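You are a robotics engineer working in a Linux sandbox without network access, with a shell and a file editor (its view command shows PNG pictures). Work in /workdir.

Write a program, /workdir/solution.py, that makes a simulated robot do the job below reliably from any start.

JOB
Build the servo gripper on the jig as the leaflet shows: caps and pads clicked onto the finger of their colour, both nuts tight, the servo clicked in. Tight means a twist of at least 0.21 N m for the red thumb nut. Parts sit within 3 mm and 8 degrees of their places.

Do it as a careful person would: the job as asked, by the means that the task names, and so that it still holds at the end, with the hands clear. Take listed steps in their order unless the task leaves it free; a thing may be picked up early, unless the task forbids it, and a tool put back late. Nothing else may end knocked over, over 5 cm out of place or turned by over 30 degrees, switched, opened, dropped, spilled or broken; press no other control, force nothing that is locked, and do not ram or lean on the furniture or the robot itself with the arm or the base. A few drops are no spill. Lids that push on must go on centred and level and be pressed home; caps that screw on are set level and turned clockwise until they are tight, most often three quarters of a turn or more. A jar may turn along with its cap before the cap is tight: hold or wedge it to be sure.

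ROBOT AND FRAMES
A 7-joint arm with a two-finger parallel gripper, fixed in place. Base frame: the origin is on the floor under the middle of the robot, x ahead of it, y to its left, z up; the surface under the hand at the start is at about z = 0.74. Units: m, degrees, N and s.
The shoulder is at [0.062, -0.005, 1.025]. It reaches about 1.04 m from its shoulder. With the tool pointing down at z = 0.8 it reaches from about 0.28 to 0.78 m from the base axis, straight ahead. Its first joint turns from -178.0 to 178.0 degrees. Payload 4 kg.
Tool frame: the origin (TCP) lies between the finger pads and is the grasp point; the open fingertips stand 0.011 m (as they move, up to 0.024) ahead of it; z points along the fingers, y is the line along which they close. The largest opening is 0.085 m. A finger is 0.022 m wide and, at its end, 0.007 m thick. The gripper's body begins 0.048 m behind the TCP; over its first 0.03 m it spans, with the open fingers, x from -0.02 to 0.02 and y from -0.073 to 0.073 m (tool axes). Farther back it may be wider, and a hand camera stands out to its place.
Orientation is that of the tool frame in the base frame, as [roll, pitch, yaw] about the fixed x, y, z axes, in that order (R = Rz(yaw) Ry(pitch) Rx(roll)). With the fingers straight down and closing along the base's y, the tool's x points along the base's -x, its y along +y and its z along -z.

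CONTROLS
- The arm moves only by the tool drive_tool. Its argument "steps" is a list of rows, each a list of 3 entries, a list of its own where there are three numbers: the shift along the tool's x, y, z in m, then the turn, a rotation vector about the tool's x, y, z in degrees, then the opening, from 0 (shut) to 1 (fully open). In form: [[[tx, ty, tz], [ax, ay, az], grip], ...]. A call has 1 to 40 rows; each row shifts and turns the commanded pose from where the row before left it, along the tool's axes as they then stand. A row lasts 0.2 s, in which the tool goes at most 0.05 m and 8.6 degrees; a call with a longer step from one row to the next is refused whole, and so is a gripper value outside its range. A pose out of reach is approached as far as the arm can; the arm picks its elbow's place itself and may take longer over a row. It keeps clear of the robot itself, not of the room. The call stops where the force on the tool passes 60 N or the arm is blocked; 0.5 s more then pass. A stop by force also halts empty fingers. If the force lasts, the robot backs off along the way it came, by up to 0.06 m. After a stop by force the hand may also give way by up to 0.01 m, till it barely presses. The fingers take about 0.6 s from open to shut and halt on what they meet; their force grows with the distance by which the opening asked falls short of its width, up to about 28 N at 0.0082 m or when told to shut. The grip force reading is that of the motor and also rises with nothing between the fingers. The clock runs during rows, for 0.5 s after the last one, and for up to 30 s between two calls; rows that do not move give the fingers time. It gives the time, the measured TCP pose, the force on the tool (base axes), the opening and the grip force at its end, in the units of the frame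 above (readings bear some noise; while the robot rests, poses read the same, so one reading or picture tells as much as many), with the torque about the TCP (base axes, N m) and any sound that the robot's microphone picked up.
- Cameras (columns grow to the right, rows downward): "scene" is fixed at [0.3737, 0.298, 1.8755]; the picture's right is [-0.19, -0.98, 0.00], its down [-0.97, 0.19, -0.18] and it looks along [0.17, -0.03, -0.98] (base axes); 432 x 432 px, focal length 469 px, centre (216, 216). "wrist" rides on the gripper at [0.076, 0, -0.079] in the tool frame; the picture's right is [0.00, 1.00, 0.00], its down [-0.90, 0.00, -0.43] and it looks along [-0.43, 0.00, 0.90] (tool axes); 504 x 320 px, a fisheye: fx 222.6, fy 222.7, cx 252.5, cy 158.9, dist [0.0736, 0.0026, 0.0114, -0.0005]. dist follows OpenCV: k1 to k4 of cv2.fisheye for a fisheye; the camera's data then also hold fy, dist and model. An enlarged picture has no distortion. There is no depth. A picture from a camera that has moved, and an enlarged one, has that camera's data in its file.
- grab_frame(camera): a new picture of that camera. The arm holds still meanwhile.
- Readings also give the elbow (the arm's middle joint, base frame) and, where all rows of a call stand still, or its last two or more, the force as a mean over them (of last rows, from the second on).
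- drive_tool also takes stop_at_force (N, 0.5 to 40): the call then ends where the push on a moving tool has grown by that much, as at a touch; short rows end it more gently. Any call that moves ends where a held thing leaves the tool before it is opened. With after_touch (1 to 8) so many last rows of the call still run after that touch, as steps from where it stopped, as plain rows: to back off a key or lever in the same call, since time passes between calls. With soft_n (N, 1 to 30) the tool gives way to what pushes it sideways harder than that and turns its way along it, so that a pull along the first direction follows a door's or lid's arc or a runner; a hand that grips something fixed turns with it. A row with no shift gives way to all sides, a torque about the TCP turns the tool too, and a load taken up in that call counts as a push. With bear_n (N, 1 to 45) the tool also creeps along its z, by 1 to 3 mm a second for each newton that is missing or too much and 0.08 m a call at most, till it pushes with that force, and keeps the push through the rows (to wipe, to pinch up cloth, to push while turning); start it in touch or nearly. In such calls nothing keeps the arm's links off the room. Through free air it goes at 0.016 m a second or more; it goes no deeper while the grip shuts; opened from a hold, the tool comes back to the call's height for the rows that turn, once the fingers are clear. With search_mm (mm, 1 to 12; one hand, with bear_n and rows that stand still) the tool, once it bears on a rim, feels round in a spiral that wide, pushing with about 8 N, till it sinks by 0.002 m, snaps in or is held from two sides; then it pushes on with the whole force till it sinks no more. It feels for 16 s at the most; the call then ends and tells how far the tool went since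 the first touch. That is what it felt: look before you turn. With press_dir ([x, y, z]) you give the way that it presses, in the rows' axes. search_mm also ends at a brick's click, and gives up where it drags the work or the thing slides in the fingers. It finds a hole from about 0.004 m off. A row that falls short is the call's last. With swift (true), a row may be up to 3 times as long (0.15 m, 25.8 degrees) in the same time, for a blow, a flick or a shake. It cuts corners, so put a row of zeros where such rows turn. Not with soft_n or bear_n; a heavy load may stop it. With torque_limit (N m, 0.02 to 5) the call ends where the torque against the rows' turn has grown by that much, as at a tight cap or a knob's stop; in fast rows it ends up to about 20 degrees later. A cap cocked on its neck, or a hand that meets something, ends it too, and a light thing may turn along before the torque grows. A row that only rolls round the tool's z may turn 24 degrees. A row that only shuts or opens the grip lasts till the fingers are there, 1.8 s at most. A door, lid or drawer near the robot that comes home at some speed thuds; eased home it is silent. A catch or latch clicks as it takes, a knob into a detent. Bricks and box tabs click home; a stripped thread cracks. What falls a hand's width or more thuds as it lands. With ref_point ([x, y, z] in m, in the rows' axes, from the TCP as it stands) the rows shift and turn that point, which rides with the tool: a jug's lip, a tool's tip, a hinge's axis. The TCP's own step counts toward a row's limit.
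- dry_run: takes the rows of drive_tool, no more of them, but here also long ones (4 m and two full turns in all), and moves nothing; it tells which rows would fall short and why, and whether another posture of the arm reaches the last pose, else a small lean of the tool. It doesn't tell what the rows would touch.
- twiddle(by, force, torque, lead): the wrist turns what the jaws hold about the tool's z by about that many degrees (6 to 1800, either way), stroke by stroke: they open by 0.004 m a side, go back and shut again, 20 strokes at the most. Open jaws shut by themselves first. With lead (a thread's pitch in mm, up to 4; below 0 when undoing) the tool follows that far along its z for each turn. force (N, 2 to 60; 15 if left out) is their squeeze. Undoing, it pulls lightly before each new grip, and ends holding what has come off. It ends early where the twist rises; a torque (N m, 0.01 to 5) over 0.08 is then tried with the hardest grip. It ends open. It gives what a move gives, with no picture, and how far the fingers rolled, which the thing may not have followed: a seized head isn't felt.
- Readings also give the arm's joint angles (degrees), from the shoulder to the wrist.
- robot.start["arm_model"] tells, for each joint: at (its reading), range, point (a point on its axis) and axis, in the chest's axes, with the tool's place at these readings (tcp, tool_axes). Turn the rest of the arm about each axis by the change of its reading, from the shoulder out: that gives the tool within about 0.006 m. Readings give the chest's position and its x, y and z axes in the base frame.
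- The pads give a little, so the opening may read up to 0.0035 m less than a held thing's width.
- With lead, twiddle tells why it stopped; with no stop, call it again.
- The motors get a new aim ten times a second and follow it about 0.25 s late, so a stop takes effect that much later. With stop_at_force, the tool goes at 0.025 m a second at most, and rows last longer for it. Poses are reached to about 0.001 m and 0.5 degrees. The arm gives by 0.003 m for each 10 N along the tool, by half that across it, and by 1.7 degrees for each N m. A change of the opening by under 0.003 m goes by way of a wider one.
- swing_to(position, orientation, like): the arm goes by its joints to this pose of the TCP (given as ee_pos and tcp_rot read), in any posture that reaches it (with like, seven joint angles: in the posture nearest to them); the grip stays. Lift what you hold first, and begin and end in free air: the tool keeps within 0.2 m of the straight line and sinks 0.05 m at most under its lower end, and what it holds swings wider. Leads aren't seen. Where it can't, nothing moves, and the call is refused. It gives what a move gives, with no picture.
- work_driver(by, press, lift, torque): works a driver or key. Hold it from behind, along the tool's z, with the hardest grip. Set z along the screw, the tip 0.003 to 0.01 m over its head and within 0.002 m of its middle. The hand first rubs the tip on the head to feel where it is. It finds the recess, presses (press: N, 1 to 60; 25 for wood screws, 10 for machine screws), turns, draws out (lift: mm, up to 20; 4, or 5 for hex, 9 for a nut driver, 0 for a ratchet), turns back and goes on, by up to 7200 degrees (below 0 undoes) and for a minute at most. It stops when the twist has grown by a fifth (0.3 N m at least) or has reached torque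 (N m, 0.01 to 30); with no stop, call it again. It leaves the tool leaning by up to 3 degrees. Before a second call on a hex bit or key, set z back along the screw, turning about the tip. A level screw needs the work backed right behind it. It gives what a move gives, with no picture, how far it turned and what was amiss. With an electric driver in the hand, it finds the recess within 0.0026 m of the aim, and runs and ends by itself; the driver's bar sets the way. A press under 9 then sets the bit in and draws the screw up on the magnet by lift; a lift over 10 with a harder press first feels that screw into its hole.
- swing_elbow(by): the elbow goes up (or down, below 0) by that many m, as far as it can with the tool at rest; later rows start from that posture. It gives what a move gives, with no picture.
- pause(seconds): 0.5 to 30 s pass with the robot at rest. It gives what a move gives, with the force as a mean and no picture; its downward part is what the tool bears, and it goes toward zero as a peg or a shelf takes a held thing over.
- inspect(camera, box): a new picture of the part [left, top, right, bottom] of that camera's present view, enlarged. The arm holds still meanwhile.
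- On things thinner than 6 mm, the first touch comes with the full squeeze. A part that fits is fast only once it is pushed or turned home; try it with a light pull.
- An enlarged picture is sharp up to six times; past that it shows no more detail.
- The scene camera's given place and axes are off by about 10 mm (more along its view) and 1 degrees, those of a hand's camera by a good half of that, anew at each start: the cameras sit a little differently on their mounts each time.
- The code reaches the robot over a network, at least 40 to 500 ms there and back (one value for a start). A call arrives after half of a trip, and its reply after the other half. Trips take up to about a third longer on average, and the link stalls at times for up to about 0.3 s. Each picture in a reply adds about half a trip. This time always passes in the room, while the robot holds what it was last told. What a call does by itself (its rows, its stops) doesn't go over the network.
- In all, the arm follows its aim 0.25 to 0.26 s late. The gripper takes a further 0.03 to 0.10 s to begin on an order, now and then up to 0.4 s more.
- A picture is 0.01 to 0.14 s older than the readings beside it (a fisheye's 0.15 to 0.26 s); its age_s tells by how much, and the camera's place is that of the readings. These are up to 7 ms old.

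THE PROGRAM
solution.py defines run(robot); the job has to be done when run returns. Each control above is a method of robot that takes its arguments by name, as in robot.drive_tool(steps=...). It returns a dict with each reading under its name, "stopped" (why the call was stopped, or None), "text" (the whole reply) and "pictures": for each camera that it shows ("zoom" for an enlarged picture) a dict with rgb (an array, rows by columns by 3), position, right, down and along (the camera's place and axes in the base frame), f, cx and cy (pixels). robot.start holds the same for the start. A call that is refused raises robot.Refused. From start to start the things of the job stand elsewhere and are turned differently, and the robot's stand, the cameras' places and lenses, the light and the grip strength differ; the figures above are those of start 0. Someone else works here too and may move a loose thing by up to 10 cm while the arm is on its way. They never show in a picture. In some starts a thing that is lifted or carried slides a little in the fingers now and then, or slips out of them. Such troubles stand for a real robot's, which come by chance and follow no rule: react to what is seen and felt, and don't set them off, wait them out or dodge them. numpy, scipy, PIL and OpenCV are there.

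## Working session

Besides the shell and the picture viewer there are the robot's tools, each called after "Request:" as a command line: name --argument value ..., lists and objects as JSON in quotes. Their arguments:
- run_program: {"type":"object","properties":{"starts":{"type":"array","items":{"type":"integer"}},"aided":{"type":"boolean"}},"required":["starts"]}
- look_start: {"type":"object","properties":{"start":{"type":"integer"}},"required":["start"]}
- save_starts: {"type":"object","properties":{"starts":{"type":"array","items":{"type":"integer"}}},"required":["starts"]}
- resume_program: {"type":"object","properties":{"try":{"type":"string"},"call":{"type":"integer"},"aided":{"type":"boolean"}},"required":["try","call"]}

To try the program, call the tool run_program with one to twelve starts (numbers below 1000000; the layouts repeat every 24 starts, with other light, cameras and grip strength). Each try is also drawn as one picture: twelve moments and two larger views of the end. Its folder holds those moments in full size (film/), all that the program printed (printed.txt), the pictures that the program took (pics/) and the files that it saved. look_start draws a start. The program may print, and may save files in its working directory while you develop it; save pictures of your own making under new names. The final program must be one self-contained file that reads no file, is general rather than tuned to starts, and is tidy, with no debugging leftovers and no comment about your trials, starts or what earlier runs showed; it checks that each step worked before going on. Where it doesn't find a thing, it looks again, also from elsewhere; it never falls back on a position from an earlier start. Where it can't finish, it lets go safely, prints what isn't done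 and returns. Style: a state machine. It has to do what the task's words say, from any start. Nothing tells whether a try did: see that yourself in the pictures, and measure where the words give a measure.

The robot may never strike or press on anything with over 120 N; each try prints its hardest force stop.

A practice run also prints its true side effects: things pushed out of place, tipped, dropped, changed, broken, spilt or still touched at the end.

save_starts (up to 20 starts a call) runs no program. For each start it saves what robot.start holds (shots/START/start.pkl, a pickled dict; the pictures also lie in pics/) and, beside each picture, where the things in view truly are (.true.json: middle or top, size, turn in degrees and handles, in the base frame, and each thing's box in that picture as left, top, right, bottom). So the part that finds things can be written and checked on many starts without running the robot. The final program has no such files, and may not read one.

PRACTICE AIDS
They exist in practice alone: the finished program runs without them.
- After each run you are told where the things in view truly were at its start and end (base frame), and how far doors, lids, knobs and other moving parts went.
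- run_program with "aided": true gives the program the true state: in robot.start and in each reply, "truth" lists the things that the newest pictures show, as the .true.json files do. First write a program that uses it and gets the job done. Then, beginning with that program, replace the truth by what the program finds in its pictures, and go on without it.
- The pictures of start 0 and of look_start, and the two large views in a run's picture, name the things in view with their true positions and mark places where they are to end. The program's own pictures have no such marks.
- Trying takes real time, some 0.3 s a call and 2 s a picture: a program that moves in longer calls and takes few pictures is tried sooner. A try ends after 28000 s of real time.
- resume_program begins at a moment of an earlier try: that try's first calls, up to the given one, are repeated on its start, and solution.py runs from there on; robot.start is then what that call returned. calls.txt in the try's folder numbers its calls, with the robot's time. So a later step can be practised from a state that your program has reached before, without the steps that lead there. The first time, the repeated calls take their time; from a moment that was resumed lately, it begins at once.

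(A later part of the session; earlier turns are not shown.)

```bash
cd /workdir && cat src/a_base.py src/b_parts.py src/c_arm.py
```

```text
"""Builds the servo gripper on its jig.

The hand camera finds the jig and is calibrated on the jig's printed outlines. Each part is then
found by its colour and shape, gripped, measured in the fingers, lowered onto its pins under force
control and checked in place. A state machine (class Builder) leads through these steps.

Lengths are in mm and angles in degrees; poses are 4 x 4 matrices. The jig's frame lies on the jig's
top, under the middle of the palm, with x toward the orange finger and y toward the fingertips.
"""
from dataclasses import dataclass, field
from functools import cached_property, lru_cache
from itertools import chain

import cv2
import numpy as np
from scipy import ndimage
from scipy.optimize import least_squares
from scipy.spatial import ConvexHull, cKDTree
from scipy.spatial.transform import Rotation

TABLE_Z = 740.0


# ---------------------------------------------------------------- geometry

def frame(position=(0, 0, 0), rotation=np.eye(3)):
    pose = np.eye(4)
    pose[:3, :3], pose[:3, 3] = rotation, position
    return pose


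def turn(*vector):
    return Rotation.from_rotvec(np.array(vector, float), degrees=True).as_matrix()


def turn_of(rotation):
    return Rotation.from_matrix(rotation[:3, :3]).as_rotvec(degrees=True)


def flat(x, y, z, yaw=0.0):
    return frame((x, y, z), turn(0, 0, yaw))


def nudge(step):
    """The pose of a shift and a rotation vector, given as six numbers."""
    return frame(step[:3], turn(*step[3:6]))


def nudges(steps):
    poses = np.tile(np.eye(4), (len(steps), 1, 1))
    poses[:, :3, 3], poses[:, :3, :3] = steps[:, :3], Rotation.from_rotvec(steps[:, 3:], degrees=True).as_matrix()
    return poses


def raised(pose, height):
    return flat(0, 0, height) @ pose


def inverse(pose):
    return frame(-pose[:3, :3].T @ pose[:3, 3], pose[:3, :3].T)


def carry(pose, points):
    return np.asarray(points, float) @ pose[:3, :3].T + pose[:3, 3]


def carry_all(poses, points):
    """The x, y and z of the points, one row for each pose."""
    moved = (poses[:, :3, :3].reshape(-1, 3) @ points.T).reshape(len(poses), 3, -1) + poses[:, :3, 3:]
    return moved[:, 0], moved[:, 1], moved[:, 2]


def wrap(angle, period=360.0):
    return (angle + period / 2) % period - period / 2


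def heading(vector):
    return np.degrees(np.arctan2(vector[1], vector[0]))


def direction(angle):
    return np.stack([np.cos(np.radians(angle)), np.sin(np.radians(angle))], -1)


def yaw_of(pose):
    return heading(pose[:2, 0])


def angle_between(a, b):
    return np.degrees(np.arccos(np.clip(a @ b, -1, 1)))


def tilt_of(pose):
    return np.degrees(np.arccos(np.clip(abs(pose[2, 2]), 0, 1)))


def apart(a, b):
    """The distance between two poses, seen from above."""
    return np.linalg.norm(a[:2, 3] - b[:2, 3])


def at_height(points, z):
    return np.c_[points, np.full(len(points), float(z))]


def pointing_down(yaw, lean=0.0, bank=0.0):
    """Tool axes with the camera toward yaw; a lean tips the fingers that way too, a bank raises the tool's y."""
    return turn(0, 0, yaw) @ np.diag([1.0, -1.0, -1.0]) @ turn(-bank, 0, 0) @ turn(0, lean, 0)


def tool_yaw(pose):
    return heading(pose[:2, 1]) + 90


def arc(centre, radius, start, end, step=10):
    count = int(np.ceil(abs(end - start) / step)) + 1
    return np.asarray(centre, float) + radius * direction(np.linspace(start, end, count))


def circle(centre, radius):
    return arc(centre, radius, 0, 360)[:-1]


def box(centre, half_x, half_y, radius=0.0):
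    corners = [(1, 1), (-1, 1), (-1, -1), (1, -1)]
    if radius == 0:
        return np.array(corners) * (half_x, half_y) + np.asarray(centre, float)
    inner = np.array(corners) * (half_x - radius, half_y - radius) + centre
    return np.vstack([arc(c, radius, 90 * i, 90 * i + 90) for i, c in enumerate(inner)])


def band(spine, radius):
    """The outline, counter-clockwise, of all that lies within radius of a polyline."""
    outline = []
    for line in (np.array(spine, float), np.array(spine, float)[::-1]):
        sides = [heading(b - a) - 90 for a, b in zip(line, line[1:])]
        for joint, before, after in zip(line[1:], sides, sides[1:]):
            bend = wrap(after - before)
            if bend > 0:
                outline.append(arc(joint, radius, before, before + bend))
            else:
                outline.append([joint + radius / np.cos(np.radians(bend / 2)) * direction(before + bend / 2)])
        outline.append(arc(line[-1], radius, sides[-1], sides[-1] + 180))
    return np.vstack(outline)


def mirrored(outline):
    return (np.asarray(outline, float) * (-1, 1))[::-1]


def lattice(*ranges):
    return np.stack(np.meshgrid(*ranges, indexing="ij"), -1).reshape(-1, len(ranges)).astype(float)


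def rim(outline, spacing, shift=0.0):
    """Evenly spaced points round an outline."""
    loop = np.vstack([outline, outline[:1]])
    length = np.r_[0, np.cumsum(np.linalg.norm(np.diff(loop, axis=0), axis=1))]
    places = np.linspace(0, length[-1], max(8, int(length[-1] / spacing)), endpoint=False) + spacing / 2 + shift
    return np.stack([np.interp(places % length[-1], length, loop[:, k]) for k in (0, 1)], 1)


def along(outline, z, spacing, corners=False):
    """Points round a counter-clockwise outline and their outward normals, with or without those at corners."""
    chord = rim(outline, spacing, 0.5) - rim(outline, spacing, -0.5)
    span = np.linalg.norm(chord, axis=1)
    normals = np.c_[chord[:, 1], -chord[:, 0]] / span[:, None]
    kept = corners | (span > 0.985)
    return at_height(rim(outline, spacing), z)[kept], at_height(normals, 0)[kept]


# ---------------------------------------------------------------- the parts and their places

UP = np.array([0, 0, 1.0])
PAINTS = [None, "white", "", "hole"]


@dataclass
class Solid:
    """An upright prism. colour: None where it is that of the part, "" for bare metal. sharp: it shows its edges."""
    outline: np.ndarray
    low: float
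    high: float
    colour: str = None
    sharp: bool = True


@dataclass
class Hold:
    """A way to grip a part: where, across which direction (None: any), how wide, and the fingertips' height.

    builds: the part can be fitted so. middle: the height of the middle of the gripped faces.
    """
    point: tuple
    across: float
    width: float
    height: float
    cost: float = 0.0
    builds: bool = True
    middle: float = 5.0


@dataclass(eq=False)
class Kind:
    """A sort of part, standing on z = 0.

    rims: the outline and the height of each hole's mouth. period: its symmetry about z, in degrees.
    reversible: it is the same upside down. waist: a point about which half a turn leaves its shape much the same.
    """
    name: str
    colour: str
    solids: list
    holds: list
    rims: list = field(default_factory=list)
    period: float = 360.0
    reversible: bool = False
    waist: tuple = None

    def __post_init__(self):
        self.height = max(solid.high for solid in self.solids)
        self.outline = self.solids[0].outline
        self.middle = np.r_[(self.outline.min(0) + self.outline.max(0)) / 2, 0]
        self.radius = np.linalg.norm(self.outline - self.middle[:2], axis=1).max()
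        self.relief = np.zeros((2 * int(4 * self.radius + 8),) * 2, np.float32)
        self.underside = np.full_like(self.relief, np.inf)
        for solid in self.solids:
            if solid.low > 0 or solid is self.solids[0]:
                cv2.fillPoly(self.relief, [self.cells(solid.outline)], solid.high)
        for solid in sorted(self.solids, key=lambda solid: -solid.low):
            cv2.fillPoly(self.underside, [self.cells(solid.outline)], solid.low)
        inner = lattice(*[np.arange(-self.radius, self.radius, 5)] * 2) + self.middle[:2]
        tops = np.vstack([np.c_[inner, self.top(inner)]]
                         + [at_height(rim(s.outline, 2), z) for s in self.solids for z in np.arange(s.high, s.low, -7)])
        self.cloud = tops[tops[:, 2] > 0]

    def cells(self, points):
        cells = np.rint(4 * (points[..., :2] - self.middle[:2]) + len(self.relief) / 2)
        return np.clip(cells, 0, len(self.relief) - 1).astype(np.int32)

    def top(self, points):
        """The part's height at these points of its own frame; 0 beside it."""
        cells = self.cells(points)
        return self.relief[cells[..., 1], cells[..., 0]]

    def contains(self, points):
        cells = self.cells(points)
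        return (points[:, 2] < self.top(points)) & (points[:, 2] > self.underside[cells[:, 1], cells[:, 0]])

    def bares(self, points, normals):
        return self.contains(points - 0.45 * normals) & ~self.contains(points + 0.45 * normals)

    @cached_property
    def skin(self):
        """One row for each square mm of the surface, shuffled: point, normal and index into PAINTS."""
        rows = []
        for solid in self.solids:
            inner = lattice(*map(np.arange, solid.outline.min(0) + 0.5, solid.outline.max(0)))
            sides, outward = along(solid.outline, 0, 1, True)
            faces = [(at_height(inner, solid.low), -UP), (at_height(inner, solid.high), UP)]
            faces += [(sides + z * UP, outward) for z in np.arange(solid.low + 0.5, solid.high)]
            for points, normals in faces:
                face = np.c_[points, normals + 0 * points, np.full(len(points), PAINTS.index(solid.colour))]
                rows.append(face[self.bares(points, normals)])
        rows = np.random.default_rng(0).permutation(np.vstack(rows)).astype(np.float32)
        for outline, z in self.rims:
            mouth = cv2.fillPoly(np.zeros_like(self.relief), [self.cells(outline)], 1)[tuple(self.cells(rows).T[::-1])]
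            rows[(mouth > 0) & (np.abs(rows[:, 2] - z) < 0.1), 6] = PAINTS.index("hole")
        return rows

    @cached_property
    def core(self):
        return self.skin[:, :3].mean(0)

    @cached_property
    def rests(self):
        """The directions of the part's frame that can point up while it lies on a level surface."""
        corners = np.vstack([at_height(s.outline, z) for s in self.solids for z in (s.low, s.high)])
        planes = ConvexHull(corners - self.core).equations
        feet = -planes[:, 3:] * planes[:, :3]
        return -planes[(feet @ planes[:, :3].T + planes[:, 3]).max(1) < 0.01, :3]

    @cached_property
    def creases(self):
        """One row for each piece of an edge, shuffled: its middle, its extent and the normals of both faces."""
        rows = []
        for solid in (solid for solid in self.solids if solid.sharp):
            for z, face in ((solid.low, -UP), (solid.high, UP)):
                points, outward = along(solid.outline, z, 1, True)
                other = np.where(self.bares(points - 0.5 * outward, face)[:, None], face, outward)
                rows.append(np.c_[points, np.cross(UP, outward), outward, other][self.bares(points - face, outward)])
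            if cv2.isContourConvex(np.float32(solid.outline)):
                sides = np.cross(at_height(np.roll(solid.outline, -1, 0) - solid.outline, 0), UP)
                sides /= np.linalg.norm(sides, axis=1)[:, None]
                rows += [np.c_[at_height(solid.outline, z), 3 * UP + 0 * sides, sides, np.roll(sides, 1, 0)]
                         for z in np.arange(solid.low + 1.5, solid.high, 3)]
        for outline, z in self.rims:
            points, outward = along(outline, z, 1)
            face = (UP if z > 1 else -UP) + 0 * points
            rows.append(np.c_[points, np.cross(UP, outward), face, face])
        return np.random.default_rng(0).permutation(np.vstack(rows)).astype(np.float32)

    def alike(self, pose):
        """The poses, the more upright one first, in which the part is the same as in this one."""
        poses = [pose, pose @ frame((0, 0, self.height), turn(180, 0, 0))] if self.reversible else [pose]
        return sorted(poses, key=lambda pose: -pose[2, 2])

    def corners(self, margin=0.0):
        low, high = self.outline.min(0) - margin, self.outline.max(0) + margin
        return np.array([(x, y, z) for x in (low[0], high[0]) for y in (low[1], high[1]) for z in (0, self.height)])


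@dataclass
class Step:
    """A part and its place in the frame of what it sits on. lead: how far it slides on. fit: how it is fixed."""
    kind: Kind
    place: np.ndarray
    lead: float
    on: str = "jig"
    fit: str = "loose"


JIG_HEIGHT = 8.0
JIG_PLATE = box((0, 30), 105, 135)
JIG_PINS = [(0, 25), (-15, -60), (79.3, 47.5), (-79.3, 47.5), (62.3, 96.5), (-62.3, 96.5)]
FINGER_ORIGIN = np.array([79.3, 22.5])
FINGER_SPINE = np.array([(0, 0), (0, 50), (-34, 98), (-34, 124)], float)
PINION_AXIS = (7.66, -35.7)
POCKET = (7.66, -24.7)
STUDS = [(0, 80), (0, -80)]


def teeth(angles, flank):
    """The outline of gear teeth; flank holds pairs of radius and half width, from the root out."""
    tooth = np.array([(r, -w) for r, w in flank] + [(r, w) for r, w in flank[::-1]])
    return np.vstack([tooth @ turn(0, 0, angle)[:2, :2].T for angle in angles])


def holes(centres, radius, z):
    return [(circle(centre, radius), z) for centre in centres]


def pin(centre, radius, top, collar=None):
    """A steel pin that stands on a part 10 mm thick."""
    collars = [Solid(circle(centre, collar), 10, 10.5, "white")] if collar else []
    return collars + [Solid(circle(centre, radius), 10, top, "")]


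def finger(colour, side):
    flip = np.array([side, 1])
    spine = FINGER_SPINE * flip
    slant = heading(spine[2] - spine[1])
    solids = [Solid(band(spine, 10), 0, 10), Solid(box(flip * (-34, 116), 3, 9), 10, 25)]
    solids += pin(spine[0], 4, 28, 7) + pin(spine[1], 4, 28, 7)
    holds = [Hold(spine[1] + way * direction(slant), slant + 90, 20, 1.5, cost)
             for way, cost in ((17, 0), (28, 2), (40, 5))]
    holds += [Hold((0, way), 0, 20, 1.5, cost) for way, cost in ((33, 1), (18, 5))]
    holds += [Hold(spine[1], None, 8, 12.5, 10, False, 19)]
    waist = spine[1:3].mean(0)
    return Kind(colour + " finger", colour, solids, holds, holes([(0, 25), waist], 3.7, 10), waist=waist)


def gear_arm(colour, way, angles):
    end = 65 * direction(way)
    rim = teeth(angles, [(16.7, 1.85), (20, 1.45), (22, 0.55)])
    outline = np.vstack([arc(end, 9, way - 90, way + 90), arc((0, 0), 16.8, way + 32.4, angles[0] - 6.5), rim,
                         arc((0, 0), 16.8, angles[-1] + 6.5, way + 360 - 32.4)])
    holds = [Hold(reach * direction(way), way + 90, 18, 1.5, cost) for reach, cost in ((32, 0), (42, 2), (52, 6))]
    holds += [Hold((0, 0), way + 90 + off, 43, 1.5, 10, False) for off in (-30, 0, 30)]
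    return Kind(colour + " gear arm", colour, [Solid(outline, 0, 10)], holds, holes([(0, 0), end], 4.8, 10))


def cap(colour):
    solids = [Solid(circle((0, 0), 8), 0.3, 12.2), Solid(circle((0, 0), 5.8), 12.2, 13.8, sharp=False)]
    return Kind(colour + " cap", colour, solids, [Hold((0, 0), None, 16, 2.5, middle=6)], holes([(0, 0)], 4.3, 0.3), 0)


def pad(colour):
    solids = [Solid(box((0, 0), 8, 14), 0, 17.4), Solid(box((0, 0), 7.4, 13.4), 17.4, 20.8)]
    holds = [Hold((0, 0), *grip, middle=10) for grip in ((0, 16, 5), (0, 16, 11.5, 4), (90, 28, 5, 5))]
    return Kind(colour + " pad", colour, solids, holds, [(box((0, 0), 3.3, 9.3), 0)], 180)


PLATE = box((0, 0), 28, 93, 8)
PALM = Kind("palm", "black",
            [Solid(PLATE, 0, 10)] + pin(PINION_AXIS, 3, 28, 6) + pin(STUDS[0], 3, 38) + pin(STUDS[1], 3, 38)
            + [solid for x in (-20.4, 20.4) for y in (-5, 45) for solid in pin((x, y), 4, 21.5, 7)],
            [Hold((0, y), 0, 56, 1.5, abs(y) / 6) for y in (0, -18, 18, -32, 32)]
            + [Hold((0, -5), 0, 48.8, 12, 10, False, 16)], holes(JIG_PINS[:2], 3.9, 10), waist=(0, 0))
LINK = Kind("link", "white", [Solid(band([(-32.5, 0), (32.5, 0)], 9), 0, 10)],
            [Hold((x, 0), 90, 18, 1.5, abs(x) / 5) for x in (0, -12, 12, -22, 22)],
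            [hole for z in (0, 10) for hole in holes([(-32.5, 0), (32.5, 0)], 4.8, z)], 180, True)
PINION = Kind("pinion", "brass",
              [Solid(teeth(85.5 + 36 * np.arange(10), [(9.2, 1.8), (11.7, 1.6), (14.5, 0.6)]), 0, 10),
               Solid(circle((0, 0), 7), 10, 19)],
              [Hold((0, 0), None, 14, 11.5, middle=15), Hold((0, 0), None, 28.5, 1.5, 3, False)],
              holes([(0, 0)], 4, 19) + holes([(0, 0)], 3.5, 0), 36)
SPACER = Kind("spacer", "white", [Solid(circle((0, 0), 7.9), 0.3, 12, "")], [Hold((0, 0), None, 16, 2.5, middle=6)],
              holes([(0, 0)], 4.2, 12) + holes([(0, 0)], 4.2, 0.3), 0, True)
COVER = Kind("cover", "blue",
             [Solid(PLATE, 0, 8), Solid(box(POCKET, 17.5, 26.5), 8, 14), Solid(box(POCKET, 14.5, 23.5)[::-1], 8, 8)],
             [Hold((0, y), 0, 56, 1.2, abs(y + 3) / 6) for y in (-3, -20, 14, -35, 30)]
             + [Hold(POCKET, 90, 53, 9, 10, False, 11)],
             holes(STUDS, 3.9, 8) + holes([PINION_AXIS], 8.4, 8), waist=(0, 0))
FLUTES = np.tile([14, 14, 12.75, 12.75], 12)[:, None] * direction(7.5 * np.arange(48) - 3.75)
NUT = Kind("thumb nut", "red", [Solid(FLUTES, 3.3, 16), Solid(circle((0, 0), 8), 0, 3.3)],
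           [Hold((0, 0), None, 27.5, 6.5, middle=10)], holes([(0, 0)], 4, 16) + holes([(0, 0)], 3.5, 0), 30)
CASE = box((0, 0), 14, 23, 2)
SERVO = Kind("servo", "black", [Solid(CASE, 1, 15.5), Solid(CASE, 15.5, 23.5, "white"), Solid(CASE, 23.5, 35),
                                Solid(circle((0, -11), 10.5), 35, 39, "white")],
             [Hold((0, 0), 0, 28, 15, middle=18), Hold((0, 0), 90, 46, 15, 4, middle=18)])
FINGERS = {"green": finger("green", -1), "orange": finger("orange", 1)}
GEAR_ARMS = {"green": gear_arm("green", 155, 236.25 + 22.5 * np.arange(9)),
             "orange": gear_arm("orange", 25, 112.5 + 22.5 * np.arange(10))}
CAPS = {colour: cap(colour) for colour in FINGERS}
PADS = {colour: pad(colour) for colour in FINGERS}
KINDS = [PALM, COVER, *FINGERS.values(), *GEAR_ARMS.values(), LINK, SERVO, NUT, PINION, *PADS.values(),
         *CAPS.values(), SPACER]
JIG = Kind("jig", "white", [Solid(JIG_PLATE, 0, JIG_HEIGHT)]
           + [Solid(circle(place, 3), JIG_HEIGHT, JIG_HEIGHT + 8, "") for place in JIG_PINS], [])

SIDES = {"green": -1, "orange": 1}
LEAFLET = [
    Step(PALM, flat(0, 0, 0), 8),
    *[Step(FINGERS[c], flat(79.3 * s, 22.5, 0), 8) for c, s in SIDES.items()],
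    *[Step(GEAR_ARMS[c], flat(20.4 * s, -5, 10.5), 17.5, "palm") for c, s in SIDES.items()],
    Step(PINION, flat(*PINION_AXIS, 10.5), 17.5, "palm"),
    *[Step(LINK, flat(49.85 * s, 58.75, 10.5, 25 * s), 17.5, "palm") for s in SIDES.values()],
    *[Step(PADS[c], flat(-34 * s, 116, 10), 15, c + " finger", "click") for c, s in SIDES.items()],
    *[Step(CAPS[c], flat(0, y, 20.5), 7.5, c + " finger", "click") for c in SIDES for y in (0, 50)],
    *[Step(SPACER, flat(*stud, 10), 28, "palm") for stud in STUDS],
    Step(COVER, flat(0, 0, 22), 16, "palm"),
    *[Step(NUT, flat(*stud, 30), 8, "palm", "screw") for stud in STUDS],
    Step(SERVO, flat(*POCKET, 8), 6, "cover", "click"),
]

# ---------------------------------------------------------------- the arm

FULL_OPENING = 85.0


class Trouble(Exception):
    """A step can't go on as planned."""


class Dropped(Trouble):
    """The held part has left the fingers."""


def tip_depth(gap):
    """How far the fingertips stand ahead of the TCP at this opening."""
    return 24.3 - 57 * (1 - np.sqrt(1 - ((gap / 2 - 6) / 57) ** 2))


class Kinematics:
    """The arm's joints, to tell beforehand which poses are in easy reach."""

    def __init__(self, start):
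        model = start["arm_model"]
        chest = frame(1000 * np.array(start["chest position"]), np.array(start["chest axes"]).T)
        self.zero = np.array(model["at"])
        self.limits = np.array(model["range"])
        self.points = carry(chest, 1000 * np.array(model["point"]))
        self.axes = np.array(model["axis"]) @ chest[:3, :3].T
        self.axes /= np.linalg.norm(self.axes, axis=1)[:, None]
        self.tool = chest @ frame(1000 * np.array(model["tcp"]), np.array(model["tool_axes"]).T)
        self.shoulder = np.r_[self.points[0, :2], self.points[1, 2]]
        self.hand_length = np.linalg.norm(self.tool[:3, 3] - self.points[5])
        upper, fore = np.linalg.norm(np.diff(self.points[[1, 3, 5]], axis=0), axis=1)
        self.span = [np.sqrt(upper ** 2 + fore ** 2 + 2 * upper * fore * np.cos(np.radians(bend)))
                     for bend in (self.limits[3, 1] - 8, self.limits[3, 0] + 20)]

    def azimuth(self, position):
        return heading(position[:2] - self.shoulder[:2])

    def radius(self, position):
        return np.linalg.norm(position[:2] - self.shoulder[:2])

    def twist(self, pose):
        """How far the camera's side of the hand is turned from facing outward."""
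        return wrap(tool_yaw(pose) - self.azimuth(pose[:3, 3]))

    def in_span(self, pose):
        wrist = pose[:3, 3] - self.hand_length * pose[:3, 2]
        return self.span[0] < np.linalg.norm(wrist - self.shoulder) < self.span[1]

    def forward(self, angles):
        pose, points, axes = np.eye(4), [], []
        turns = Rotation.from_rotvec(self.axes * (angles - self.zero)[:, None], degrees=True).as_matrix()
        for point, axis, rotation in zip(self.points, self.axes, turns):
            points.append(carry(pose, point))
            axes.append(pose[:3, :3] @ axis)
            pose = pose @ frame(point - rotation @ point, rotation)
        return pose @ self.tool, np.array(points), np.array(axes)

    def posture(self, pose):
        """Joint angles with the elbow up that reach the pose, or None."""
        if not self.in_span(pose):
            return None
        low, high = self.limits[:, 0] + 5, self.limits[:, 1] - 5
        angles = np.clip([self.azimuth(pose[:3, 3]), 45, 0, 70, 0, 60, self.twist(pose)], low, high)
        for _ in range(40):
            reached, points, axes = self.forward(angles)
            error = np.r_[pose[:3, 3] - reached[:3, 3], 300 * np.radians(turn_of(pose @ inverse(reached)))]
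            if np.linalg.norm(error) < 1:
                return angles
            jacobian = np.r_[np.cross(axes, reached[:3, 3] - points).T, 300 * axes.T]
            step = np.degrees(jacobian.T @ np.linalg.solve(jacobian @ jacobian.T + 100 * np.eye(6), error))
            angles = np.clip(angles + step * min(1, 20 / np.abs(step).max()), low, high)
        return None


class Arm:
    """Moves the tool to poses of the base frame. aim is the pose last commanded, pose the measured one."""

    def __init__(self, robot):
        self.robot = robot
        self.model = Kinematics(robot.start)
        self.opening, self.loaded, self.heard = FULL_OPENING, False, ""
        self.note(robot.start)
        self.aim = self.pose

    def note(self, reply):
        rotation = Rotation.from_euler("xyz", reply["tcp_rot"], degrees=True).as_matrix()
        self.pose = frame(1000 * np.array(reply["ee_pos"]), rotation)
        self.force = np.array(reply["ft_force"])
        self.gap = 1000 * reply["finger_gap"]
        self.joints = np.array(reply["joint angles"])
        self.heard += "".join(line for line in reply["text"].splitlines() if line.startswith("heard"))
        if self.loaded and (self.gap < 3 or "left the tool" in reply["text"]):
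            self.loaded, self.aim = False, self.pose
            raise Dropped("the part left the fingers")
        return reply

    @property
    def twist(self):
        return self.joints[6] + wrap(self.model.twist(self.aim) - self.joints[6])

    @property
    def wound_up(self):
        return abs(self.joints[2]) > 45 or abs(self.joints[4]) > 80 or self.joints[5] < 0

    def call(self, control, **arguments):
        """Runs a control that moves the tool by itself."""
        reply = self.note(getattr(self.robot, control)(**arguments))
        self.aim = self.pose
        return reply

    def rest(self, seconds=0.5):
        self.note(self.robot.pause(seconds=seconds))

    def swing(self, pose):
        """Goes through free air to the pose, in a posture with the elbow up."""
        posture = self.model.posture(pose)
        if posture is None:
            return False
        angles = Rotation.from_matrix(pose[:3, :3]).as_euler("xyz", degrees=True)
        try:
            reply = self.call("swing_to", position=(pose[:3, 3] / 1000).tolist(), orientation=angles.tolist(),
                              like=posture.tolist())
        except self.robot.Refused:
            return False
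        if reply["stopped"] or np.linalg.norm(self.pose[:3, 3] - pose[:3, 3]) > 3:
            return False
        self.aim = pose
        return True

    def line(self, start, goal, step=40.0, angle=8.0, ease=0):
        """Poses from start to goal; the hand turns the way that keeps its last joint in range."""
        twist = self.twist + wrap(self.model.twist(start) - self.twist)
        end = twist + wrap(self.model.twist(goal) - twist)
        if abs(end) > 195 and abs(end - twist) > 20:
            end = wrap(end)
        spin = end - twist + wrap(self.model.azimuth(goal[:3, 3]) - self.model.azimuth(start[:3, 3]))
        bend = turn_of(start[:3, :3].T @ turn(0, 0, -spin) @ goal[:3, :3])
        shift = goal[:3, 3] - start[:3, 3]
        rows = max(np.linalg.norm(shift) / step, np.hypot(spin, 1.2 * np.linalg.norm(bend)) / angle, 1e-3)
        slowing = 0.5 ** np.arange(1, ease + 1)
        speeds = np.r_[np.ones(int(np.ceil(max(0, rows - slowing.sum())))), slowing]
        return [frame(start[:3, 3] + s * shift, turn(0, 0, s * spin) @ start[:3, :3] @ turn(*s * bend))
                for s in np.cumsum(speeds) / speeds.sum()]

    def follow(self, poses, **options):
        """Runs through the poses, one a row. Returns why the arm stopped, or None."""
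        for first in range(0, len(poses), 40):
            part = [self.aim] + poses[first:first + 40]
            steps = [inverse(a) @ b for a, b in zip(part, part[1:])]
            rows = [[(s[:3, 3] / 1000).tolist(), turn_of(s).tolist(), self.opening / FULL_OPENING] for s in steps]
            reply = self.note(self.robot.drive_tool(steps=rows, **options))
            stopped = reply["stopped"] or ("out of reach" if "out of reach" in reply["text"] else None)
            self.aim = self.pose if stopped or "bear_n" in options else part[-1]
            if stopped:
                return stopped
        return None

    def move(self, goal, step=40.0, ease=2, **options):
        return self.follow(self.line(self.aim, goal, step, ease=ease), **options)

    def feel(self, goal, force, step=3.0):
        """Goes slowly toward the goal and stops at a touch."""
        return self.move(goal, step, 0, stop_at_force=force)

    def trim(self, goal, tolerance):
        """In free air near the goal: takes out what the measured pose still lacks."""
        for gain in (0.7, 0.5, 0.5, 0.4):
            lack = inverse(self.pose) @ goal
            shift, angles = lack[:3, 3], turn_of(lack)
            if max(np.linalg.norm(shift * (1, 1, 0.5)), 1.5 * np.linalg.norm(angles)) < tolerance:
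                return
            self.aim = goal @ inverse(nudge(gain * np.r_[shift, angles]))
            self.move(goal, 1.5, 0)

    def roll(self, angle, sink=0.0, rate=23.0, **options):
        """Turns the tool about its own axis, clockwise seen from behind, while it sinks along it."""
        shares = np.linspace(0, 1, 1 + int(np.ceil(abs(angle) / rate)))[1:]
        return self.follow([self.aim @ flat(0, 0, share * sink, share * angle) for share in shares], **options)

    def grip(self, opening):
        self.opening, self.loaded = float(np.clip(opening, 0, FULL_OPENING)), False
        return self.follow([self.aim])
```

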